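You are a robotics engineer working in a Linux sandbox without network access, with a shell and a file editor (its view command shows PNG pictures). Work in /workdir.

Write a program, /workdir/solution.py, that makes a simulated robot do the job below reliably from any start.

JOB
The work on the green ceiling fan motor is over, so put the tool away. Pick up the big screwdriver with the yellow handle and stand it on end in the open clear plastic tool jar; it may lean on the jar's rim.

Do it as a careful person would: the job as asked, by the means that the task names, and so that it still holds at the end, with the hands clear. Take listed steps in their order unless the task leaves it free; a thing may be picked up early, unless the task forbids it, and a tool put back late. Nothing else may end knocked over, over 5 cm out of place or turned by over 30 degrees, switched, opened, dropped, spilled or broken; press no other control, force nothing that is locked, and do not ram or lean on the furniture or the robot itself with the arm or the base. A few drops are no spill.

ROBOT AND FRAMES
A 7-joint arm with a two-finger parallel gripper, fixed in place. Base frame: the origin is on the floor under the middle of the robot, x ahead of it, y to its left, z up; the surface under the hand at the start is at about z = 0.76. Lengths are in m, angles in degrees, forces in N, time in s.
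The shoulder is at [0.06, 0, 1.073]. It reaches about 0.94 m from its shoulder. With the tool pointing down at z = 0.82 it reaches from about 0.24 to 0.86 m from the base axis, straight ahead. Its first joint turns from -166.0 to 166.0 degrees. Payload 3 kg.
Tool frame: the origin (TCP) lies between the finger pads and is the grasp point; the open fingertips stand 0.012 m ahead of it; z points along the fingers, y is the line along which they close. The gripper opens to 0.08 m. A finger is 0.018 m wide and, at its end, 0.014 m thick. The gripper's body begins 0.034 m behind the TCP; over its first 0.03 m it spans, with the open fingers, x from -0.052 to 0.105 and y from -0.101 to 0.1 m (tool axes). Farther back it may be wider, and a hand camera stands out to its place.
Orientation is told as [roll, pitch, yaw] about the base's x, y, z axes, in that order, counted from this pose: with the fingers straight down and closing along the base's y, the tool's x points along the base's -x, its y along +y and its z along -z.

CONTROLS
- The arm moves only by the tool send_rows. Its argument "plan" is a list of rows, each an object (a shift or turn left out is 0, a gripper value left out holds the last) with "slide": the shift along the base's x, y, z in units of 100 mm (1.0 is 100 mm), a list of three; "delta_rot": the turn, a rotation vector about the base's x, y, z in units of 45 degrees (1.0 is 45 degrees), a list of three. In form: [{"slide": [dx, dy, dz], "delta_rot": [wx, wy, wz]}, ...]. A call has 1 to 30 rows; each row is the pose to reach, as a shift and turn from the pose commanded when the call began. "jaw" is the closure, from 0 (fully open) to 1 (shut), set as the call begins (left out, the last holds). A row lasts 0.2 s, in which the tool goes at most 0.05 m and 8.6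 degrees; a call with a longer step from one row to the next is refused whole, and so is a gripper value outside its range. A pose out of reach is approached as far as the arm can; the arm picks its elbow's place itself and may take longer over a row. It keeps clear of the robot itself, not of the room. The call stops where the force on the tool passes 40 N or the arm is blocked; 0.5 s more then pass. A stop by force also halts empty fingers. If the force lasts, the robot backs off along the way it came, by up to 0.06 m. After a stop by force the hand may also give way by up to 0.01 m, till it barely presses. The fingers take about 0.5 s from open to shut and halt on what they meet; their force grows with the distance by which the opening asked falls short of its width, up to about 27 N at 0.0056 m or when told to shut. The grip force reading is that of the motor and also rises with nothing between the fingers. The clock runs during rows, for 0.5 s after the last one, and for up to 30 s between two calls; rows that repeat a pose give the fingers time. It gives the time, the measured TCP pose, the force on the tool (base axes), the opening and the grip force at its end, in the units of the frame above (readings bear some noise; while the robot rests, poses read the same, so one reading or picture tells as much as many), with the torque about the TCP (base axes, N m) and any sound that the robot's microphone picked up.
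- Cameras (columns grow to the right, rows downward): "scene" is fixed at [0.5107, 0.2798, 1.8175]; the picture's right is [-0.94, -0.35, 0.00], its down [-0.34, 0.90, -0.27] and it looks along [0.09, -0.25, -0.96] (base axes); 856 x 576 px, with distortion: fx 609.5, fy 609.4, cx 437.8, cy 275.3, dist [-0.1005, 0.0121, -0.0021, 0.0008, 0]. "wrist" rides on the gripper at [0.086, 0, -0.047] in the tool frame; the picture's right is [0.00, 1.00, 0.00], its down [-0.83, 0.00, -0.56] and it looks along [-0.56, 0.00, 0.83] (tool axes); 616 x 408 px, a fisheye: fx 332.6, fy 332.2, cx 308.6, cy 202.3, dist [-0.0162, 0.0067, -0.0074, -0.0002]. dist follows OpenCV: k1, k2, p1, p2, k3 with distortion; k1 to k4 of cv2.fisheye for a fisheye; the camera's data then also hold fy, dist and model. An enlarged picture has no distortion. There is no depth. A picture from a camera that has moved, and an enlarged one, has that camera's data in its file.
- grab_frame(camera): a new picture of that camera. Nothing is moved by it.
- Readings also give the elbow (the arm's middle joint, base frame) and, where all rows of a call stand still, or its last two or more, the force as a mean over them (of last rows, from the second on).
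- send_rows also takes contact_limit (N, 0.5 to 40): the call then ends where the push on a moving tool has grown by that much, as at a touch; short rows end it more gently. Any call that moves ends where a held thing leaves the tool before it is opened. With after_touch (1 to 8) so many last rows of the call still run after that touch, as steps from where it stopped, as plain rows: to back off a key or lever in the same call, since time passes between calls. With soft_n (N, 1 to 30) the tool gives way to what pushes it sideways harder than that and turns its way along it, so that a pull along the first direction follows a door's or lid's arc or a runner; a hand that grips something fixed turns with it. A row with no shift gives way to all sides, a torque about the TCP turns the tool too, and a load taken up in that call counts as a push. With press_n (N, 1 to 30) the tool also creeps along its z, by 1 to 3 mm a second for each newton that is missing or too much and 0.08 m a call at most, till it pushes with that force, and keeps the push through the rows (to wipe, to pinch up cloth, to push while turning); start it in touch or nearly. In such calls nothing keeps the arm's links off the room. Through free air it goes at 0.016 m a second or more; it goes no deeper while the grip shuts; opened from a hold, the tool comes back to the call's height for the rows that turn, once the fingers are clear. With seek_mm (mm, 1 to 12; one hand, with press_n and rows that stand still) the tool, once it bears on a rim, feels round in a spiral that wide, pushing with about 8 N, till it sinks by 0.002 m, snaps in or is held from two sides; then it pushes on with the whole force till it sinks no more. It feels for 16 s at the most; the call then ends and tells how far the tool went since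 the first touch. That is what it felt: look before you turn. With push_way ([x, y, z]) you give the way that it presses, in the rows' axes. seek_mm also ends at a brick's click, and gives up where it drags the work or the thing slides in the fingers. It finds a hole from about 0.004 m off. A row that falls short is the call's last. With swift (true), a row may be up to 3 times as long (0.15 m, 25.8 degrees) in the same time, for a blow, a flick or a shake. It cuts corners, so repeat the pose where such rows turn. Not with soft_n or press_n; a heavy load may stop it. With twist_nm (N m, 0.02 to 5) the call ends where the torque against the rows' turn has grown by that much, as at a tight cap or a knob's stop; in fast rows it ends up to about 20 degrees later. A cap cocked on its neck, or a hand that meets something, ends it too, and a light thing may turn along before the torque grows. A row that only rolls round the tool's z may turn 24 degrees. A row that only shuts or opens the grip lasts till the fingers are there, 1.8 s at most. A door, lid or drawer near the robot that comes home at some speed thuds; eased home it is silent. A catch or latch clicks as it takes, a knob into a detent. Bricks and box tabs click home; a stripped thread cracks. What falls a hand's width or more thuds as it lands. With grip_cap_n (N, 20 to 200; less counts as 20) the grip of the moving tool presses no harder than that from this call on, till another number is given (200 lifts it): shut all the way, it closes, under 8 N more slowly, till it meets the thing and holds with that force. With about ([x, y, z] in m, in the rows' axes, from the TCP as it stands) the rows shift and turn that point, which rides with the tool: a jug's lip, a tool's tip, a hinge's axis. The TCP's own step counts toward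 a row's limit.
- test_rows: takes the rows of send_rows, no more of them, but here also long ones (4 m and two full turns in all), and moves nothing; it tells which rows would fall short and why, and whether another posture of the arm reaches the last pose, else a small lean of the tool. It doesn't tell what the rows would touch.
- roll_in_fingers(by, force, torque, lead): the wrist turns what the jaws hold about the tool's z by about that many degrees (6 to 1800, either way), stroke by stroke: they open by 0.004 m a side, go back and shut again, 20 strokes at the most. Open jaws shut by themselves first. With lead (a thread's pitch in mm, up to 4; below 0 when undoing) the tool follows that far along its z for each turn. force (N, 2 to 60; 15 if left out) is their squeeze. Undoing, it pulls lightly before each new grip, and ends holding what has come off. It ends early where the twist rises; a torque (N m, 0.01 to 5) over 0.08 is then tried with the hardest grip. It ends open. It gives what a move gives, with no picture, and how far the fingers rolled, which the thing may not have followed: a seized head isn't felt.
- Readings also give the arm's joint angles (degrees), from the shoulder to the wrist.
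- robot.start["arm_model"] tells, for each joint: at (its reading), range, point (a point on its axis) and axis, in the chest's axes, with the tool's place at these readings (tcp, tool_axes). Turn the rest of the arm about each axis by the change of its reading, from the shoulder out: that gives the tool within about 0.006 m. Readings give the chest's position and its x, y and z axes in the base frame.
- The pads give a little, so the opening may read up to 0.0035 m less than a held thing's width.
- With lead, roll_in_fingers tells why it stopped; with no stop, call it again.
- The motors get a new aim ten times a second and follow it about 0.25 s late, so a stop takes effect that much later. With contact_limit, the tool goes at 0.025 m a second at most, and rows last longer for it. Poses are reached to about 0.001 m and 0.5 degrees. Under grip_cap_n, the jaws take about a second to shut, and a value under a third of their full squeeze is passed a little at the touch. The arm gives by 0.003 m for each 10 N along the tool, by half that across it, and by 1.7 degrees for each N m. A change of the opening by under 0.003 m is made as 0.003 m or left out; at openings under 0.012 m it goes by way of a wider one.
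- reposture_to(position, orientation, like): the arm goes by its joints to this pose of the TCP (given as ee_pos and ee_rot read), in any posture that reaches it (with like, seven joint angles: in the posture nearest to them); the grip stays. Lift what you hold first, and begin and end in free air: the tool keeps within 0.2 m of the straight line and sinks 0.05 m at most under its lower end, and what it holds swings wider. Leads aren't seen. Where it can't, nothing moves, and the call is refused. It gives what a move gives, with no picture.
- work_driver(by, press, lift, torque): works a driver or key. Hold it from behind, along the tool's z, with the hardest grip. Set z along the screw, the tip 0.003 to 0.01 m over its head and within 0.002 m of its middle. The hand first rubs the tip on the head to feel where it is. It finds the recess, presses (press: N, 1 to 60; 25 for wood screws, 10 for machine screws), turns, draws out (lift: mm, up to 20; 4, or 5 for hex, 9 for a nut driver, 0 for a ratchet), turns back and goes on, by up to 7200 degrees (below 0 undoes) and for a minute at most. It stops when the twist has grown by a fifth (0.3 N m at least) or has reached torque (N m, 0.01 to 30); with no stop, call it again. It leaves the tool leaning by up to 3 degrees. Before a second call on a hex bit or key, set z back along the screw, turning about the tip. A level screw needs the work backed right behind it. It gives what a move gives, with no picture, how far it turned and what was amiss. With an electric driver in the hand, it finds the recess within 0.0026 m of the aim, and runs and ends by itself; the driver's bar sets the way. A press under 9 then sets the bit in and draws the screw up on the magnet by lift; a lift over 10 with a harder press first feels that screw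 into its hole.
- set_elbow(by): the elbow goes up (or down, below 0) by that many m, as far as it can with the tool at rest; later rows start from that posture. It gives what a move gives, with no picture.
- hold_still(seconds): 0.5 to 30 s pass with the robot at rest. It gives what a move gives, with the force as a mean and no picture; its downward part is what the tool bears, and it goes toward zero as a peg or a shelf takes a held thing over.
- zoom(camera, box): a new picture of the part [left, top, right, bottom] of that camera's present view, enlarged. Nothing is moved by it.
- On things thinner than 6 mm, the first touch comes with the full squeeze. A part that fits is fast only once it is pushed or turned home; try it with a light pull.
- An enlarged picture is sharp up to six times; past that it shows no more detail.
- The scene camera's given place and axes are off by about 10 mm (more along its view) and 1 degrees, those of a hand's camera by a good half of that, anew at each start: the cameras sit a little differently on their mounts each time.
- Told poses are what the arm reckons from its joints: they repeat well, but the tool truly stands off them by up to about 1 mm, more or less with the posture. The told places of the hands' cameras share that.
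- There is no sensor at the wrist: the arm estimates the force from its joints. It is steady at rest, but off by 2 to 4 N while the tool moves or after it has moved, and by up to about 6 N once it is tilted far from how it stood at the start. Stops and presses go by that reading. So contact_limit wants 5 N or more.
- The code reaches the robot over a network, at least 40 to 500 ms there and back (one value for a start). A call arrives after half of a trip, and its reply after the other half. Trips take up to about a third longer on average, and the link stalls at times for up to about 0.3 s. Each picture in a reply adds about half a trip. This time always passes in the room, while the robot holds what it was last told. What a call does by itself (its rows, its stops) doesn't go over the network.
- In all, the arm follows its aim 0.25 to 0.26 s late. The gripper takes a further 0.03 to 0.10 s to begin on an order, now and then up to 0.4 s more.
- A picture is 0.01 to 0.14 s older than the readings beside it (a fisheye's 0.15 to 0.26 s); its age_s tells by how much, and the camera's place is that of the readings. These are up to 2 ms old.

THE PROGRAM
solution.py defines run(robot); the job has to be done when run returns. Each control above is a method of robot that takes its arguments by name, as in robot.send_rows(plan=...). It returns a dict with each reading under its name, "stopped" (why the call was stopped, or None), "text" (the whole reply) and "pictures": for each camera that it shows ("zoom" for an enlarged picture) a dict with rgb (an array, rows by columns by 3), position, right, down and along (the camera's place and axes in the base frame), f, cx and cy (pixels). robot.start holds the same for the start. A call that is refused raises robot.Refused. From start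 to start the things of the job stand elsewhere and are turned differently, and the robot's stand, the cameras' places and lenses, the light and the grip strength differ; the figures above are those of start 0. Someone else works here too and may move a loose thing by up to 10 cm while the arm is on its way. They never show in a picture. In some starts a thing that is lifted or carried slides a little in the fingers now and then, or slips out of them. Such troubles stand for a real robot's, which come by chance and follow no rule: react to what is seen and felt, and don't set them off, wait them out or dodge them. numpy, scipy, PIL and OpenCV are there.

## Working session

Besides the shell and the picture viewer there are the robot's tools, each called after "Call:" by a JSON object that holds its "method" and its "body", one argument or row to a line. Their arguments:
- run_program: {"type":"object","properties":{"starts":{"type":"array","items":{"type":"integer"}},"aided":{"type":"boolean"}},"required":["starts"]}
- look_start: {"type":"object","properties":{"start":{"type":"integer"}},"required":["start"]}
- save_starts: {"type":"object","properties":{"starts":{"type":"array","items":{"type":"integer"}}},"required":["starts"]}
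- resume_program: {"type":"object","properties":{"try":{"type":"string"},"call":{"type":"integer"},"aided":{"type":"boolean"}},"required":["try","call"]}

Start 0 reads:
time: 0.0
ee_pos: [0.4444, 0.2118, 1.2265]
ee_rot: [0.0, 0.0, 0.1]
contact_force: [0.0, 0.0, 0.0]
wrist_torque: [0.0, 0.0, 0.0]
width: 0.0801
grasp_force: 0.0
joint angles: [25.3, -21.7, 2.9, 118.5, 1.1, 83.2, 27.8]
elbow: [0.022, -0.013, 1.397]
chest position: [-0.0, 0.0, 1.073]
chest axes: [[1.0, 0.0, 0.0], [0.0, 1.0, 0.0], [0.0, 0.0, 1.0]]
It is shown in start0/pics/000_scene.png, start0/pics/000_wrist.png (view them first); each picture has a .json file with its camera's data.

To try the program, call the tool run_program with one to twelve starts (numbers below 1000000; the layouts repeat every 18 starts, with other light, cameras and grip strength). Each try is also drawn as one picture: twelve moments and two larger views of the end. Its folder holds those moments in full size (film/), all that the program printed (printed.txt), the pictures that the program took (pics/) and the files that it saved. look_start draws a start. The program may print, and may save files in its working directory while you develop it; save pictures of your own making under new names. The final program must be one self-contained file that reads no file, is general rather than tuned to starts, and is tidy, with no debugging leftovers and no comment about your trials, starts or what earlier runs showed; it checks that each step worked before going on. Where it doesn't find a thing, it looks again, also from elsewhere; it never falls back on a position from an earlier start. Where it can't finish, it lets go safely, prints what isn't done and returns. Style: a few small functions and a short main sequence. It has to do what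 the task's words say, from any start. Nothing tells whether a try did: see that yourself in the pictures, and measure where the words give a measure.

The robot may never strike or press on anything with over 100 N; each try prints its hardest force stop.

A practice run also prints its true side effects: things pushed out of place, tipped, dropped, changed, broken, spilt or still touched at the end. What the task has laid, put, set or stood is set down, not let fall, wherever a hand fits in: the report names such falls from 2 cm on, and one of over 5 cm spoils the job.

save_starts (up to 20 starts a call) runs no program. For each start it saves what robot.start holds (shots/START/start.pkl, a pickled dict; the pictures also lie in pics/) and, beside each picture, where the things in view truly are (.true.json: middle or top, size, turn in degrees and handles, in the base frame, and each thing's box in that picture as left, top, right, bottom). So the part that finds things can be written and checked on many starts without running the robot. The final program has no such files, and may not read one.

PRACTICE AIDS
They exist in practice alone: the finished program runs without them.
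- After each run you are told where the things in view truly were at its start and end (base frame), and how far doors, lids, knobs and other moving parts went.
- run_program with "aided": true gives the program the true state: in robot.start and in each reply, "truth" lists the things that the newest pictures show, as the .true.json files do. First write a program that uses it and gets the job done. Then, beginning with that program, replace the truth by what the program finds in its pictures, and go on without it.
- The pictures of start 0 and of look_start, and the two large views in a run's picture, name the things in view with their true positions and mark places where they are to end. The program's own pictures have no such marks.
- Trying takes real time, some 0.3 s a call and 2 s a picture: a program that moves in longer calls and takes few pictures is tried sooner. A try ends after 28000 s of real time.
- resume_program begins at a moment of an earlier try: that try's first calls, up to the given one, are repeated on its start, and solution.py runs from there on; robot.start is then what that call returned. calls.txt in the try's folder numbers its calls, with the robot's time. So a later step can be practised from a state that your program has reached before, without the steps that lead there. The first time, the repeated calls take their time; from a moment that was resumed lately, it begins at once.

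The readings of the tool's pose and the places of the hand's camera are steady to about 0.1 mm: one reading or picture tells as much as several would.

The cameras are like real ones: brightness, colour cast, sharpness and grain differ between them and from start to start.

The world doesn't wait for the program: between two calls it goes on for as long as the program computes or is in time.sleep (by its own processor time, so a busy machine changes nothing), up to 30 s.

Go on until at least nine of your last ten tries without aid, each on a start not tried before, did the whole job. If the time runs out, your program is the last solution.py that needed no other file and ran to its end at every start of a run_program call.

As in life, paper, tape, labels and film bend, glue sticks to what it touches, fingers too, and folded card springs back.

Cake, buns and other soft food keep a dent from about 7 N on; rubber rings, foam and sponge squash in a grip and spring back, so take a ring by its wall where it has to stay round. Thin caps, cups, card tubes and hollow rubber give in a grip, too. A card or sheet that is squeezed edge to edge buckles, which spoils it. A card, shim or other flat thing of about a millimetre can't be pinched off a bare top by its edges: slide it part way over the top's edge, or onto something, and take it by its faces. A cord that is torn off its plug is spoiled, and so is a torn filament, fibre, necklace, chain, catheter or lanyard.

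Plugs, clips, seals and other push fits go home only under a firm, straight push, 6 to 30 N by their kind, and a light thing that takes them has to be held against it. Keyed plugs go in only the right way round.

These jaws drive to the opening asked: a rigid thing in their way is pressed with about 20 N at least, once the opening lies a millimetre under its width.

```bash
cd /workdir; ls -laR . | head -50; cat start0/pics/*.json
```

```text
.:
total 16
drwxr-xr-x  4 agent agent 4096 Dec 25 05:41 .
drwxr-xr-x 22 root  root  4096 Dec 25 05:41 ..
drwxr-xr-x  2 agent agent 4096 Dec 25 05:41 pics
drwxr-xr-x  3 agent agent 4096 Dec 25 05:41 start0

./pics:
total 8
drwxr-xr-x 2 agent agent 4096 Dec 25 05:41 .
drwxr-xr-x 4 agent agent 4096 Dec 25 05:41 ..

./start0:
total 12
drwxr-xr-x 3 agent agent 4096 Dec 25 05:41 .
drwxr-xr-x 4 agent agent 4096 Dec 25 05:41 ..
drwxr-xr-x 2 agent agent 4096 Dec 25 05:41 pics

./start0/pics:
total 1212
drwxr-xr-x 2 agent agent   4096 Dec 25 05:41 .
drwxr-xr-x 3 agent agent   4096 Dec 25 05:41 ..
-rw-r--r-- 1 agent agent    278 Jan  1  1970 000_scene.json
-rw-r--r-- 1 agent agent 830097 Jan  1  1970 000_scene.png
-rw-r--r-- 1 agent agent    275 Jan  1  1970 000_wrist.json
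-rw-r--r-- 1 agent agent 389714 Jan  1  1970 000_wrist.png
{"position": [0.5107, 0.2798, 1.8175], "right": [-0.9369, -0.3495, 0.0], "down": [-0.3366, 0.9024, -0.2691], "along": [0.0941, -0.2522, -0.9631], "f": 609.5, "cx": 437.8, "cy": 275.3, "fy": 609.4, "dist": [-0.1005, 0.0121, -0.0021, 0.0008, 0], "model": "radial", "age_s": 0.103}{"position": [0.3577, 0.2116, 1.2743], "right": [-0.0001, 1.0, -0.0008], "down": [0.8276, 0.0005, 0.5614], "along": [0.5614, -0.0005, -0.8276], "f": 332.6, "cx": 308.6, "cy": 202.3, "fy": 332.2, "dist": [-0.0162, 0.0067, -0.0074, -0.0002], "model": "fisheye", "age_s": 0.204}
```

View /workdir/start0/pics/000_scene.png

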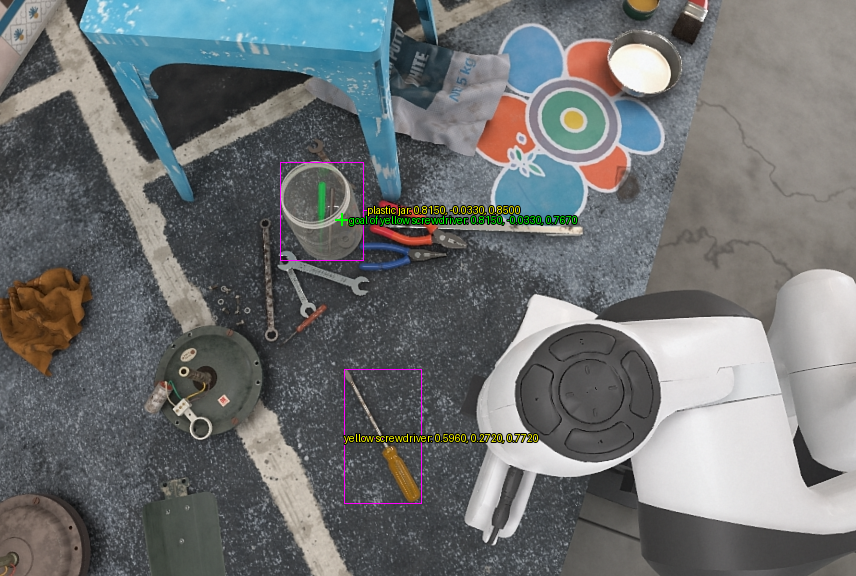

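View /workdir/start0/pics/000_wrist.png

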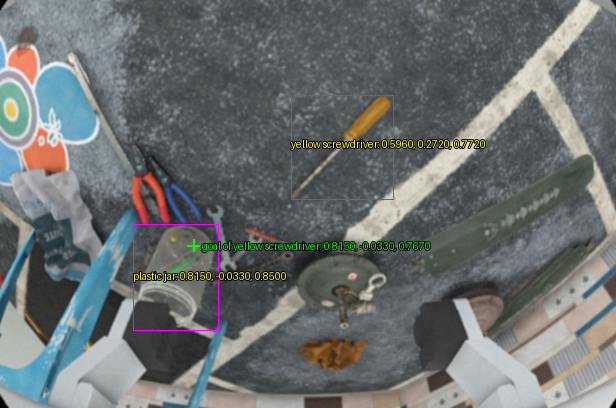

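Call:
{"method": "save_starts", "body": {
  "starts": [0,1,2,3,4,5,6,7,8,9,10,11,12,13,14,15,16,17]
}}

```text
shots/0: start.pkl, pics/000_scene.true.json, pics/000_wrist.true.json
shots/1: start.pkl, pics/000_scene.true.json, pics/000_wrist.true.json
shots/2: start.pkl, pics/000_scene.true.json, pics/000_wrist.true.json
shots/3: start.pkl, pics/000_scene.true.json, pics/000_wrist.true.json
shots/4: start.pkl, pics/000_scene.true.json, pics/000_wrist.true.json
shots/5: start.pkl, pics/000_scene.true.json, pics/000_wrist.true.json
shots/6: start.pkl, pics/000_scene.true.json, pics/000_wrist.true.json
shots/7: start.pkl, pics/000_scene.true.json, pics/000_wrist.true.json
shots/8: start.pkl, pics/000_scene.true.json, pics/000_wrist.true.json
shots/9: start.pkl, pics/000_scene.true.json, pics/000_wrist.true.json
shots/10: start.pkl, pics/000_scene.true.json, pics/000_wrist.true.json
shots/11: start.pkl, pics/000_scene.true.json, pics/000_wrist.true.json
shots/12: start.pkl, pics/000_scene.true.json, pics/000_wrist.true.json
shots/13: start.pkl, pics/000_scene.true.json, pics/000_wrist.true.json
shots/14: start.pkl, pics/000_scene.true.json, pics/000_wrist.true.json
shots/15: start.pkl, pics/000_scene.true.json, pics/000_wrist.true.json
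shots/16: start.pkl, pics/000_scene.true.json, pics/000_wrist.true.json
shots/17: start.pkl, pics/000_scene.true.json, pics/000_wrist.true.json
```

```bash
cd /workdir; ls -R shots | head -40; nproc; free -g; python3 -c "import cv2,scipy,numpy;print(cv2.__version__,scipy.__version__,numpy.__version__)"; pip list 2>/dev/null | head -50
```

```text
shots:
0
1
10
11
12
13
14
15
16
17
2
3
4
5
6
7
8
9

shots/0:
pics
start.pkl

shots/0/pics:
000_scene.json
000_scene.png
000_scene.true.json
000_wrist.json
000_wrist.png
000_wrist.true.json

shots/1:
pics
start.pkl

shots/1/pics:
000_scene.json
000_scene.png
000_scene.true.json
2
               total        used        free      shared  buff/cache   available
Mem:               3           0           3           0           0           3
Swap:              0           0           0
4.12.0 1.16.1 2.3.5
```

```bash
cd /workdir; cat shots/0/pics/*.true.json; echo; python3 -c "
import pickle
d=pickle.load(open('shots/0/start.pkl','rb'))
for k,v in d.items():
    if k=='pictures':
        for c,p in v.items():
            print(c,{a:(b if a!='rgb' else b.shape) for a,b in p.items()})
    else: print(k,v)
"
python3 -c "
import json,pickle
for i in range(18):
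    d=pickle.load(open(f'shots/{i}/start.pkl','rb'))
    print(i,d['ee_pos'],d['ee_rot'],d['pictures']['scene']['position'])
    for t in json.load(open(f'shots/{i}/pics/000_scene.true.json')): print('   ',t)
" 2>&1 | head -100
```

```text
{"time_s": 0.0, "things": [{"name": "yellow screwdriver", "centre": [0.596, 0.272, 0.772], "size": [0.245, 0.025, 0.025], "yaw": -40.0, "tilt": 22, "foot_top_z": [0.755, 0.788], "box": [344, 369, 421, 503]}, {"name": "plastic jar", "centre": [0.815, -0.033, 0.85], "size": [0.119, 0.116, 0.18], "yaw": -90.0, "tilt": 0, "foot_top_z": [0.76, 0.94], "box": [280, 162, 363, 260]}]}{"time_s": 0.0, "things": [{"name": "yellow screwdriver", "centre": [0.596, 0.272, 0.772], "size": [0.245, 0.025, 0.025], "yaw": -40.0, "tilt": 22, "foot_top_z": [0.755, 0.788], "box": [291, 95, 393, 199]}, {"name": "plastic jar", "centre": [0.815, -0.033, 0.85], "size": [0.119, 0.116, 0.18], "yaw": -90.0, "tilt": 0, "foot_top_z": [0.76, 0.94], "box": [133, 224, 218, 330]}]}
stopped None
text time: 0.0
ee_pos: [0.4444, 0.2118, 1.2265]
ee_rot: [0.0, 0.0, 0.1]
contact_force: [0.0, 0.0, 0.0]
wrist_torque: [0.0, 0.0, 0.0]
width: 0.0801
grasp_force: 0.0
joint angles: [25.3, -21.7, 2.9, 118.5, 1.1, 83.2, 27.8]
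elbow: [0.022, -0.013, 1.397]
chest position: [-0.0, 0.0, 1.073]
chest axes: [[1.0, 0.0, 0.0], [0.0, 1.0, 0.0], [0.0, 0.0, 1.0]]
time 0.0
ee_pos [0.4444, 0.2118, 1.2265]
ee_rot [0.0, 0.0, 0.1]
contact_force [0.0, 0.0, 0.0]
wrist_torque [0.0, 0.0, 0.0]
width 0.0801
grasp_force 0.0
joint angles [25.3, -21.7, 2.9, 118.5, 1.1, 83.2, 27.8]
elbow [0.022, -0.013, 1.397]
chest position [-0.0, 0.0, 1.073]
chest axes [[1.0, 0.0, 0.0], [0.0, 1.0, 0.0], [0.0, 0.0, 1.0]]
scene {'position': array([0.5107, 0.2798, 1.8175]), 'right': array([-0.9369, -0.3495,  0.    ]), 'down': array([-0.3366,  0.9024, -0.2691]), 'along': array([ 0.0941, -0.2522, -0.9631]), 'f': 609.5, 'cx': 437.8, 'cy': 275.3, 'fy': 609.4, 'dist': array([-0.1005,  0.0121, -0.0021,  0.0008,  0.    ]), 'model': 'radial', 'age_s': 0.103, 'rgb': (576, 856, 3)}
wrist {'position': array([0.3577, 0.2116, 1.2743]), 'right': array([-1.e-04,  1.e+00, -8.e-04]), 'down': array([8.276e-01, 5.000e-04, 5.614e-01]), 'along': array([ 5.614e-01, -5.000e-04, -8.276e-01]), 'f': 332.6, 'cx': 308.6, 'cy': 202.3, 'fy': 332.2, 'dist': array([-0.0162,  0.0067, -0.0074, -0.0002]), 'model': 'fisheye', 'age_s': 0.204, 'rgb': (408, 616, 3)}
arm_model {'at': [25.28, -21.73, 2.91, 118.48, 1.08, 83.25, 27.81], 'range': [[-164.0, 164.0], [-99.0, 99.0], [-164.0, 164.0], [6.0, 174.0], [-164.0, 164.0], [-33.0, 179.0], [-209.0, 119.0]], 'point': [[0.06, 0.0, 0.0], [0.06, 0.0, 0.0], [-0.0458, -0.05, 0.2935], [0.0216, -0.0135, 0.3241], [0.3666, 0.1706, 0.3607], [0.3666, 0.1706, 0.3607], [0.4444, 0.2117, 0.2536]], 'axis': [[0.0, 0.0, 1.0], [-0.4271, 0.9042, 0.0], [-0.3347, -0.1581, 0.9289], [-0.4692, 0.8829, -0.0188], [0.8779, 0.464, -0.118], [-0.4673, 0.8841, -0.0001], [-0.0003, -0.0003, -1.0]], 'slides': [False, False, False, False, False, False, False], 'tcp':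 [0.4444, 0.2117, 0.1536], 'tool_axes': [[-1.0, -0.0009, 0.0003], [-0.0009, 1.0, -0.0003], [-0.0003, -0.0003, -1.0]]}
0 [0.4444, 0.2118, 1.2265] [0.0, 0.0, 0.1] [0.5107 0.2798 1.8175]
    time_s
    things
1 [0.3999, 0.0921, 1.1914] [-0.1, 0.0, 0.1] [0.5318 0.2489 1.8426]
    time_s
    things
2 [0.3316, 0.2288, 1.1809] [0.0, 0.0, 0.0] [0.5734 0.1841 1.8059]
    time_s
    things
3 [0.4826, 0.143, 1.211] [-0.1, -0.2, 0.2] [0.7902 0.3148 1.8114]
    time_s
    things
4 [0.4166, 0.2488, 1.2501] [0.0, 0.0, 0.0] [0.7681 0.0103 1.7725]
    time_s
    things
5 [0.3012, 0.3236, 1.1703] [0.0, 0.0, 0.0] [0.6192 0.1217 1.8084]
    time_s
    things
6 [0.2657, 0.4925, 1.1633] [-0.1, 0.1, 0.1] [0.7129 0.1157 1.8759]
    time_s
    things
7 [0.3882, 0.2741, 1.184] [0.0, 0.0, 0.0] [ 0.8781 -0.012   1.7745]
    time_s
    things
8 [0.3671, 0.0739, 1.1563] [-0.1, 0.1, 0.0] [0.8369 0.3692 1.8272]
    time_s
    things
9 [0.4004, 0.0257, 1.1769] [-0.1, 0.0, 0.1] [0.8622 0.3219 1.7823]
    time_s
    things
10 [0.4461, -0.0199, 1.1508] [0.0, 0.0, 0.0] [0.7755 0.363  1.8134]
    time_s
    things
11 [0.5044, -0.0731, 1.2574] [0.0, 0.0, 0.0] [0.7644 0.1126 1.8299]
    time_s
    things
12 [0.4856, -0.2325, 1.2447] [0.0, 0.0, 0.0] [0.7851 0.3197 1.8683]
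    time_s
    things
13 [0.5082, -0.01, 1.2304] [0.0, 0.0, 0.0] [0.7867 0.0973 1.7832]
    time_s
    things
14 [0.4599, 0.242, 1.1555] [0.0, 0.0, 0.1] [0.8068 0.4272 1.7836]
    time_s
    things
15 [0.4853, 0.08, 1.1588] [0.0, 0.0, 0.0] [0.5892 0.1591 1.8415]
    time_s
    things
16 [0.3654, -0.1114, 1.1659] [0.0, 0.0, 0.0] [0.7204 0.3825 1.7921]
    time_s
    things
17 [0.3999, 0.0933, 1.1933] [0.0, 0.0, 0.0] [ 0.5452 -0.0204  1.8101]
    time_s
    things
```

```bash
cd /workdir; python3 -c "
import json,pickle,math
for i in range(18):
    d=pickle.load(open(f'shots/{i}/start.pkl','rb'))
    print(i,d['ee_pos'],d['joint angles'], d['chest position'],d['arm_model']['point'][0])
    for c in ['scene','wrist']:
      for t in json.load(open(f'shots/{i}/pics/000_{c}.true.json'))['things']: 
        if c=='scene': print('   ',t, round(math.hypot(t['centre'][0]-.06,t['centre'][1]),3))
        else: print('      wrist',t['name'],t['box'])
"
python3 -c "
import cv2,numpy as np
for c in ['scene','wrist']:
  for k in range(3):
    ims=[cv2.imread(f'shots/{i}/pics/000_{c}.png') for i in range(6*k,6*k+6)]
    ims=[cv2.resize(im,(ims[0].shape[1],ims[0].shape[0])) for im in ims]
    cv2.imwrite(f'pics/m_{c}{k}.png',np.vstack([np.hstack(ims[2*j:2*j+2]) for j in range(3)]))
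"
```

```text
0 [0.4444, 0.2118, 1.2265] [25.3, -21.7, 2.9, 118.5, 1.1, 83.2, 27.8] [-0.0, 0.0, 1.073] [0.06, 0.0, 0.0]
    {'name': 'yellow screwdriver', 'centre': [0.596, 0.272, 0.772], 'size': [0.245, 0.025, 0.025], 'yaw': -40.0, 'tilt': 22, 'foot_top_z': [0.755, 0.788], 'box': [344, 369, 421, 503]} 0.601
    {'name': 'plastic jar', 'centre': [0.815, -0.033, 0.85], 'size': [0.119, 0.116, 0.18], 'yaw': -90.0, 'tilt': 0, 'foot_top_z': [0.76, 0.94], 'box': [280, 162, 363, 260]} 0.756
      wrist yellow screwdriver [291, 95, 393, 199]
      wrist plastic jar [133, 224, 218, 330]
1 [0.3999, 0.0921, 1.1914] [12.5, -37.7, 2.0, 136.1, 1.2, 81.5, 13.8] [0.0, 0.0, 1.0731] [0.06, 0.0, 0.0]
    {'name': 'yellow screwdriver', 'centre': [0.508, 0.385, 0.772], 'size': [0.245, 0.025, 0.025], 'yaw': -160.0, 'tilt': 22, 'foot_top_z': [0.755, 0.788], 'box': [340, 395, 465, 452]} 0.591
    {'name': 'plastic jar', 'centre': [0.815, 0.067, 0.85], 'size': [0.119, 0.116, 0.18], 'yaw': -90.0, 'tilt': 0, 'foot_top_z': [0.76, 0.94], 'box': [357, 133, 429, 223]} 0.758
      wrist yellow screwdriver [466, 70, 488, 200]
      wrist plastic jar [255, 253, 325, 359]
2 [0.3316, 0.2288, 1.1809] [35.2, -37.3, 3.7, 137.4, 2.3, 79.9, 37.8] [-0.0001, 0.0001, 1.0732] [0.06, 0.0, 0.0]
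    {'name': 'yellow screwdriver', 'centre': [0.622, 0.338, 0.772], 'size': [0.245, 0.025, 0.025], 'yaw': -81.0, 'tilt': 22, 'foot_top_z': [0.755, 0.788], 'box': [260, 245, 427, 298]} 0.656
    {'name': 'plastic jar', 'centre': [0.815, 0.117, 0.85], 'size': [0.119, 0.116, 0.18], 'yaw': -90.0, 'tilt': 0, 'foot_top_z': [0.76, 0.94], 'box': [497, 146, 602, 256]} 0.764
      wrist yellow screwdriver [300, 221, 434, 247]
      wrist plastic jar [214, 283, 285, 385]
3 [0.4826, 0.143, 1.211] [16.2, -20.7, 2.2, 119.9, 0.6, 80.7, 17.9] [-0.0001, -0.0, 1.073] [0.06, 0.0, 0.0]
    {'name': 'yellow screwdriver', 'centre': [0.697, 0.404, 0.772], 'size': [0.245, 0.025, 0.025], 'yaw': -65.0, 'tilt': 22, 'foot_top_z': [0.755, 0.788], 'box': [452, 429, 618, 508]} 0.754
    {'name': 'plastic jar', 'centre': [0.865, 0.067, 0.85], 'size': [0.119, 0.116, 0.18], 'yaw': -90.0, 'tilt': 0, 'foot_top_z': [0.76, 0.94], 'box': [217, 311, 328, 413]} 0.808
      wrist yellow screwdriver [387, 157, 506, 212]
      wrist plastic jar [229, 233, 300, 340]
4 [0.4166, 0.2488, 1.2501] [29.9, -22.0, 4.0, 115.2, 1.5, 86.7, 33.5] [0.0001, 0.0001, 1.0729] [0.06, 0.0, 0.0]
    {'name': 'yellow screwdriver', 'centre': [0.529, 0.31, 0.772], 'size': [0.245, 0.025, 0.025], 'yaw': -141.0, 'tilt': 22, 'foot_top_z': [0.755, 0.788], 'box': [437, 226, 562, 263]} 0.562
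    {'name': 'plastic jar', 'centre': [0.815, 0.067, 0.85], 'size': [0.119, 0.116, 0.18], 'yaw': -90.0, 'tilt': 0, 'foot_top_z': [0.76, 0.94], 'box': [453, 405, 534, 486]} 0.758
      wrist yellow screwdriver [294, 72, 384, 180]
      wrist plastic jar [174, 230, 252, 332]
5 [0.3012, 0.3236, 1.1703] [51.2, -28.3, 1.8, 132.3, 0.9, 76.0, 52.5] [0.0001, -0.0001, 1.0731] [0.06, 0.0, 0.0]
    {'name': 'yellow screwdriver', 'centre': [0.543, 0.331, 0.772], 'size': [0.245, 0.025, 0.025], 'yaw': -176.0, 'tilt': 22, 'foot_top_z': [0.755, 0.788], 'box': [389, 190, 519, 252]} 0.586
    {'name': 'plastic jar', 'centre': [0.815, 0.067, 0.85], 'size': [0.119, 0.116, 0.18], 'yaw': -90.0, 'tilt': 0, 'foot_top_z': [0.76, 0.94], 'box': [488, 394, 579, 483]} 0.758
      wrist yellow screwdriver [303, 148, 322, 268]
      wrist plastic jar [149, 289, 229, 388]
6 [0.2657, 0.4925, 1.1633] [67.2, -5.0, 0.1, 110.8, 0.0, 74.4, 67.2] [-0.0001, -0.0001, 1.0728] [0.06, 0.0, 0.0]
    {'name': 'yellow screwdriver', 'centre': [0.611, 0.368, 0.772], 'size': [0.245, 0.025, 0.025], 'yaw': -71.0, 'tilt': 22, 'foot_top_z': [0.755, 0.788], 'box': [475, 253, 540, 336]} 0.663
    {'name': 'plastic jar', 'centre': [0.865, 0.067, 0.85], 'size': [0.119, 0.116, 0.18], 'yaw': -90.0, 'tilt': 0, 'foot_top_z': [0.76, 0.94], 'box': [431, 435, 493, 506]} 0.808
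      wrist yellow screwdriver [187, 232, 304, 270]
      wrist plastic jar [124, 348, 162, 389]
7 [0.3882, 0.2741, 1.184] [37.3, -24.0, 2.1, 126.8, 0.9, 77.3, 39.1] [-0.0001, -0.0001, 1.0732] [0.06, 0.0, 0.0]
    {'name': 'yellow screwdriver', 'centre': [0.643, 0.348, 0.772], 'size': [0.245, 0.025, 0.025], 'yaw': -43.0, 'tilt': 22, 'foot_top_z': [0.755, 0.788], 'box': [526, 213, 556, 325]} 0.679
    {'name': 'plastic jar', 'centre': [0.865, 0.017, 0.85], 'size': [0.119, 0.116, 0.18], 'yaw': -90.0, 'tilt': 0, 'foot_top_z': [0.76, 0.94], 'box': [411, 408, 487, 485]} 0.805
      wrist yellow screwdriver [303, 167, 408, 255]
      wrist plastic jar [158, 274, 226, 375]
8 [0.3671, 0.0739, 1.1563] [14.7, -44.9, -0.9, 145.8, -0.7, 79.2, 14.2] [-0.0002, 0.0, 1.0729] [0.06, 0.0, 0.0]
    {'name': 'yellow screwdriver', 'centre': [0.535, 0.469, 0.772], 'size': [0.245, 0.025, 0.025], 'yaw': 170.0, 'tilt': 22, 'foot_top_z': [0.755, 0.788], 'box': [559, 379, 679, 495]} 0.668
    {'name': 'plastic jar', 'centre': [0.815, 0.067, 0.85], 'size': [0.119, 0.116, 0.18], 'yaw': -90.0, 'tilt': 0, 'foot_top_z': [0.76, 0.94], 'box': [223, 346, 330, 452]} 0.758
      wrist yellow screwdriver [494, 112, 565, 238]
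      wrist plastic jar [269, 276, 339, 382]
9 [0.4004, 0.0257, 1.1769] [2.0, -39.9, 1.8, 139.8, 1.1, 80.1, 3.1] [0.0001, 0.0001, 1.0729] [0.06, 0.0, 0.0]
    {'name': 'yellow screwdriver', 'centre': [0.686, 0.39, 0.772], 'size': [0.245, 0.025, 0.025], 'yaw': -97.0, 'tilt': 22, 'foot_top_z': [0.755, 0.788], 'box': [477, 409, 609, 522]} 0.738
    {'name': 'plastic jar', 'centre': [0.815, 0.067, 0.85], 'size': [0.119, 0.116, 0.18], 'yaw': -90.0, 'tilt': 0, 'foot_top_z': [0.76, 0.94], 'box': [258, 357, 358, 456]} 0.758
    {'name': 'pry bar', 'centre': [0.558, -0.037, 0.767], 'size': [0.365, 0.021, 0.014], 'yaw': -162.0, 'tilt': 0, 'foot_top_z': [0.76, 0.774], 'box': [323, 170, 398, 360]} 0.499
      wrist yellow screwdriver [435, 217, 533, 240]
      wrist plastic jar [292, 255, 364, 363]
      wrist pry bar [207, 49, 304, 245]
10 [0.4461, -0.0199, 1.1508] [-0.8, -31.2, -1.7, 137.5, -0.9, 73.8, -2.0] [-0.0001, -0.0001, 1.0729] [0.06, 0.0, 0.0]
    {'name': 'yellow screwdriver', 'centre': [0.639, 0.393, 0.772], 'size': [0.245, 0.025, 0.025], 'yaw': -107.0, 'tilt': 22, 'foot_top_z': [0.755, 0.788], 'box': [490, 359, 547, 510]} 0.7
    {'name': 'plastic jar', 'centre': [0.865, 0.117, 0.85], 'size': [0.119, 0.116, 0.18], 'yaw': -90.0, 'tilt': 0, 'foot_top_z': [0.76, 0.94], 'box': [245, 311, 341, 404]} 0.813
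    {'name': 'pry bar', 'centre': [0.608, 0.012, 0.767], 'size': [0.365, 0.021, 0.014], 'yaw': -162.0, 'tilt': 0, 'foot_top_z': [0.76, 0.774], 'box': [331, 160, 470, 319]} 0.548
      wrist yellow screwdriver [484, 185, 567, 228]
      wrist plastic jar [340, 274, 423, 386]
      wrist pry bar [281, 67, 357, 268]
11 [0.5044, -0.0731, 1.2574] [-5.5, -19.0, -3.1, 111.5, -1.0, 87.5, -8.4] [-0.0, 0.0001, 1.0731] [0.06, 0.0, 0.0]
    {'name': 'yellow screwdriver', 'centre': [0.546, 0.373, 0.772], 'size': [0.245, 0.025, 0.025], 'yaw': -174.0, 'tilt': 22, 'foot_top_z': [0.755, 0.788], 'box': [516, 149, 583, 283]} 0.613
    {'name': 'plastic jar', 'centre': [0.815, 0.067, 0.85], 'size': [0.119, 0.116, 0.18], 'yaw': -90.0, 'tilt': 0, 'foot_top_z': [0.76, 0.94], 'box': [370, 390, 456, 477]} 0.758
      wrist yellow screwdriver [504, 35, 560, 164]
      wrist plastic jar [346, 192, 421, 297]
12 [0.4856, -0.2325, 1.2447] [-13.0, -13.7, -13.6, 107.7, -3.2, 85.6, -25.9] [-0.0001, 0.0001, 1.073] [0.06, 0.0, 0.0]
    {'name': 'yellow screwdriver', 'centre': [0.617, 0.369, 0.772], 'size': [0.245, 0.025, 0.025], 'yaw': -92.0, 'tilt': 22, 'foot_top_z': [0.755, 0.788], 'box': [474, 405, 580, 501]} 0.668
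    {'name': 'plastic jar', 'centre': [0.815, 0.067, 0.85], 'size': [0.119, 0.116, 0.18], 'yaw': -90.0, 'tilt': 0, 'foot_top_z': [0.76, 0.94], 'box': [283, 376, 365, 456]} 0.758
      wrist yellow screwdriver [538, 141, 608, 161]
      wrist plastic jar [418, 201, 500, 304]
13 [0.5082, -0.01, 1.2304] [0.4, -20.0, -1.3, 116.4, -0.4, 83.6, -0.8] [-0.0, -0.0001, 1.0731] [0.06, 0.0, 0.0]
    {'name': 'yellow screwdriver', 'centre': [0.629, 0.231, 0.772], 'size': [0.245, 0.025, 0.025], 'yaw': -64.0, 'tilt': 22, 'foot_top_z': [0.755, 0.788], 'box': [459, 257, 604, 341]} 0.614
    {'name': 'plastic jar', 'centre': [0.815, 0.017, 0.85], 'size': [0.119, 0.116, 0.18], 'yaw': -90.0, 'tilt': 0, 'foot_top_z': [0.76, 0.94], 'box': [336, 387, 432, 484]} 0.755
      wrist yellow screwdriver [383, 97, 512, 167]
      wrist plastic jar [291, 195, 365, 307]
14 [0.4599, 0.242, 1.1555] [29.6, -16.7, 1.4, 124.2, 0.4, 72.4, 30.7] [-0.0, -0.0001, 1.073] [0.06, 0.0, 0.0]
    {'name': 'yellow screwdriver', 'centre': [0.66, 0.393, 0.772], 'size': [0.245, 0.025, 0.025], 'yaw': 124.0, 'tilt': 22, 'foot_top_z': [0.755, 0.788], 'box': [435, 402, 569, 494]} 0.717
    {'name': 'plastic jar', 'centre': [0.865, 0.067, 0.85], 'size': [0.119, 0.116, 0.18], 'yaw': -90.0, 'tilt': 0, 'foot_top_z': [0.76, 0.94], 'box': [256, 249, 347, 349]} 0.808
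      wrist yellow screwdriver [334, 160, 467, 239]
      wrist plastic jar [163, 261, 253, 375]
15 [0.4853, 0.08, 1.1588] [9.1, -22.9, 1.3, 129.4, 0.5, 73.4, 10.2] [-0.0001, -0.0, 1.0727] [0.06, 0.0, 0.0]
    {'name': 'yellow screwdriver', 'centre': [0.552, 0.399, 0.772], 'size': [0.245, 0.025, 0.025], 'yaw': -53.0, 'tilt': 22, 'foot_top_z': [0.755, 0.788], 'box': [280, 252, 385, 336]} 0.633
    {'name': 'plastic jar', 'centre': [0.815, 0.067, 0.85], 'size': [0.119, 0.116, 0.18], 'yaw': -90.0, 'tilt': 0, 'foot_top_z': [0.76, 0.94], 'box': [477, 96, 552, 183]} 0.758
    {'name': 'pry bar', 'centre': [0.558, -0.037, 0.767], 'size': [0.365, 0.021, 0.014], 'yaw': -162.0, 'tilt': 0, 'foot_top_z': [0.76, 0.774], 'box': [531, 195, 588, 343]} 0.499
    {'name': 'red pliers', 'centre': [0.66, 0.02, 0.77], 'size': [0.177, 0.047, 0.014], 'yaw': -179.0, 'tilt': 8, 'foot_top_z': [0.759, 0.78], 'box': [522, 186, 548, 282]} 0.6
    {'name': 'red pliers handle', 'centre': [0.668, -0.003, 0.773], 'moves': 'turns', 'axis': [0.0, -0.14, -0.99], 'pivot': [0.619, 0.011, 0.771], 'now': -0.0, 'shut_open': [0.0, 32.0], 'box': [532, 185, 558, 282]} 0.608
    {'name': 'blue pliers', 'centre': [0.671, 0.072, 0.766], 'size': [0.156, 0.036, 0.012], 'yaw': -159.0, 'tilt': 0, 'foot_top_z': [0.76, 0.772], 'box': [483, 191, 527, 266]} 0.615
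    {'name': 'blue pliers handle', 'centre': [0.686, 0.06, 0.766], 'moves': 'turns', 'axis': [0.0, 0.0, -1.0], 'pivot': [0.649, 0.056, 0.766], 'now': 0.0, 'shut_open': [0.0, 32.0], 'box': [502, 184, 526, 266]} 0.629
      wrist yellow screwdriver [447, 67, 579, 173]
      wrist plastic jar [264, 230, 346, 352]
      wrist pry bar [158, -9, 285, 219]
      wrist red pliers [257, 128, 293, 227]
      wrist red pliers handle [250, 127, 277, 230]
      wrist blue pliers [283, 145, 335, 223]
      wrist blue pliers handle [285, 144, 315, 229]
16 [0.3654, -0.1114, 1.1659] [-10.3, -43.5, -7.3, 143.3, -5.1, 80.0, -14.7] [-0.0001, -0.0001, 1.0731] [0.06, 0.0, 0.0]
    {'name': 'yellow screwdriver', 'centre': [0.53, 0.334, 0.772], 'size': [0.245, 0.025, 0.025], 'yaw': 180.0, 'tilt': 22, 'foot_top_z': [0.755, 0.788], 'box': [464, 455, 608, 528]} 0.577
    {'name': 'plastic jar', 'centre': [0.815, 0.017, 0.85], 'size': [0.119, 0.116, 0.18], 'yaw': -90.0, 'tilt': 0, 'foot_top_z': [0.76, 0.94], 'box': [237, 311, 333, 414]} 0.755
    {'name': 'pry bar', 'centre': [0.558, -0.088, 0.767], 'size': [0.365, 0.021, 0.014], 'yaw': -162.0, 'tilt': 0, 'foot_top_z': [0.76, 0.774], 'box': [333, 209, 494, 339]} 0.506
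      wrist yellow screwdriver [517, 113, 570, 233]
      wrist plastic jar [343, 272, 420, 377]
      wrist pry bar [285, 83, 358, 267]
17 [0.3999, 0.0933, 1.1933] [12.7, -37.6, 2.0, 135.8, 1.2, 81.8, 14.1] [0.0001, 0.0, 1.0729] [0.06, 0.0, 0.0]
    {'name': 'yellow screwdriver', 'centre': [0.561, 0.427, 0.772], 'size': [0.245, 0.025, 0.025], 'yaw': 157.0, 'tilt': 22, 'foot_top_z': [0.755, 0.788], 'box': [207, 213, 369, 243]} 0.658
    {'name': 'plastic jar', 'centre': [0.865, 0.067, 0.85], 'size': [0.119, 0.116, 0.18], 'yaw': -90.0, 'tilt': 0, 'foot_top_z': [0.76, 0.94], 'box': [552, 258, 662, 371]} 0.808
      wrist yellow screwdriver [455, 105, 540, 224]
      wrist plastic jar [268, 275, 333, 375]
```

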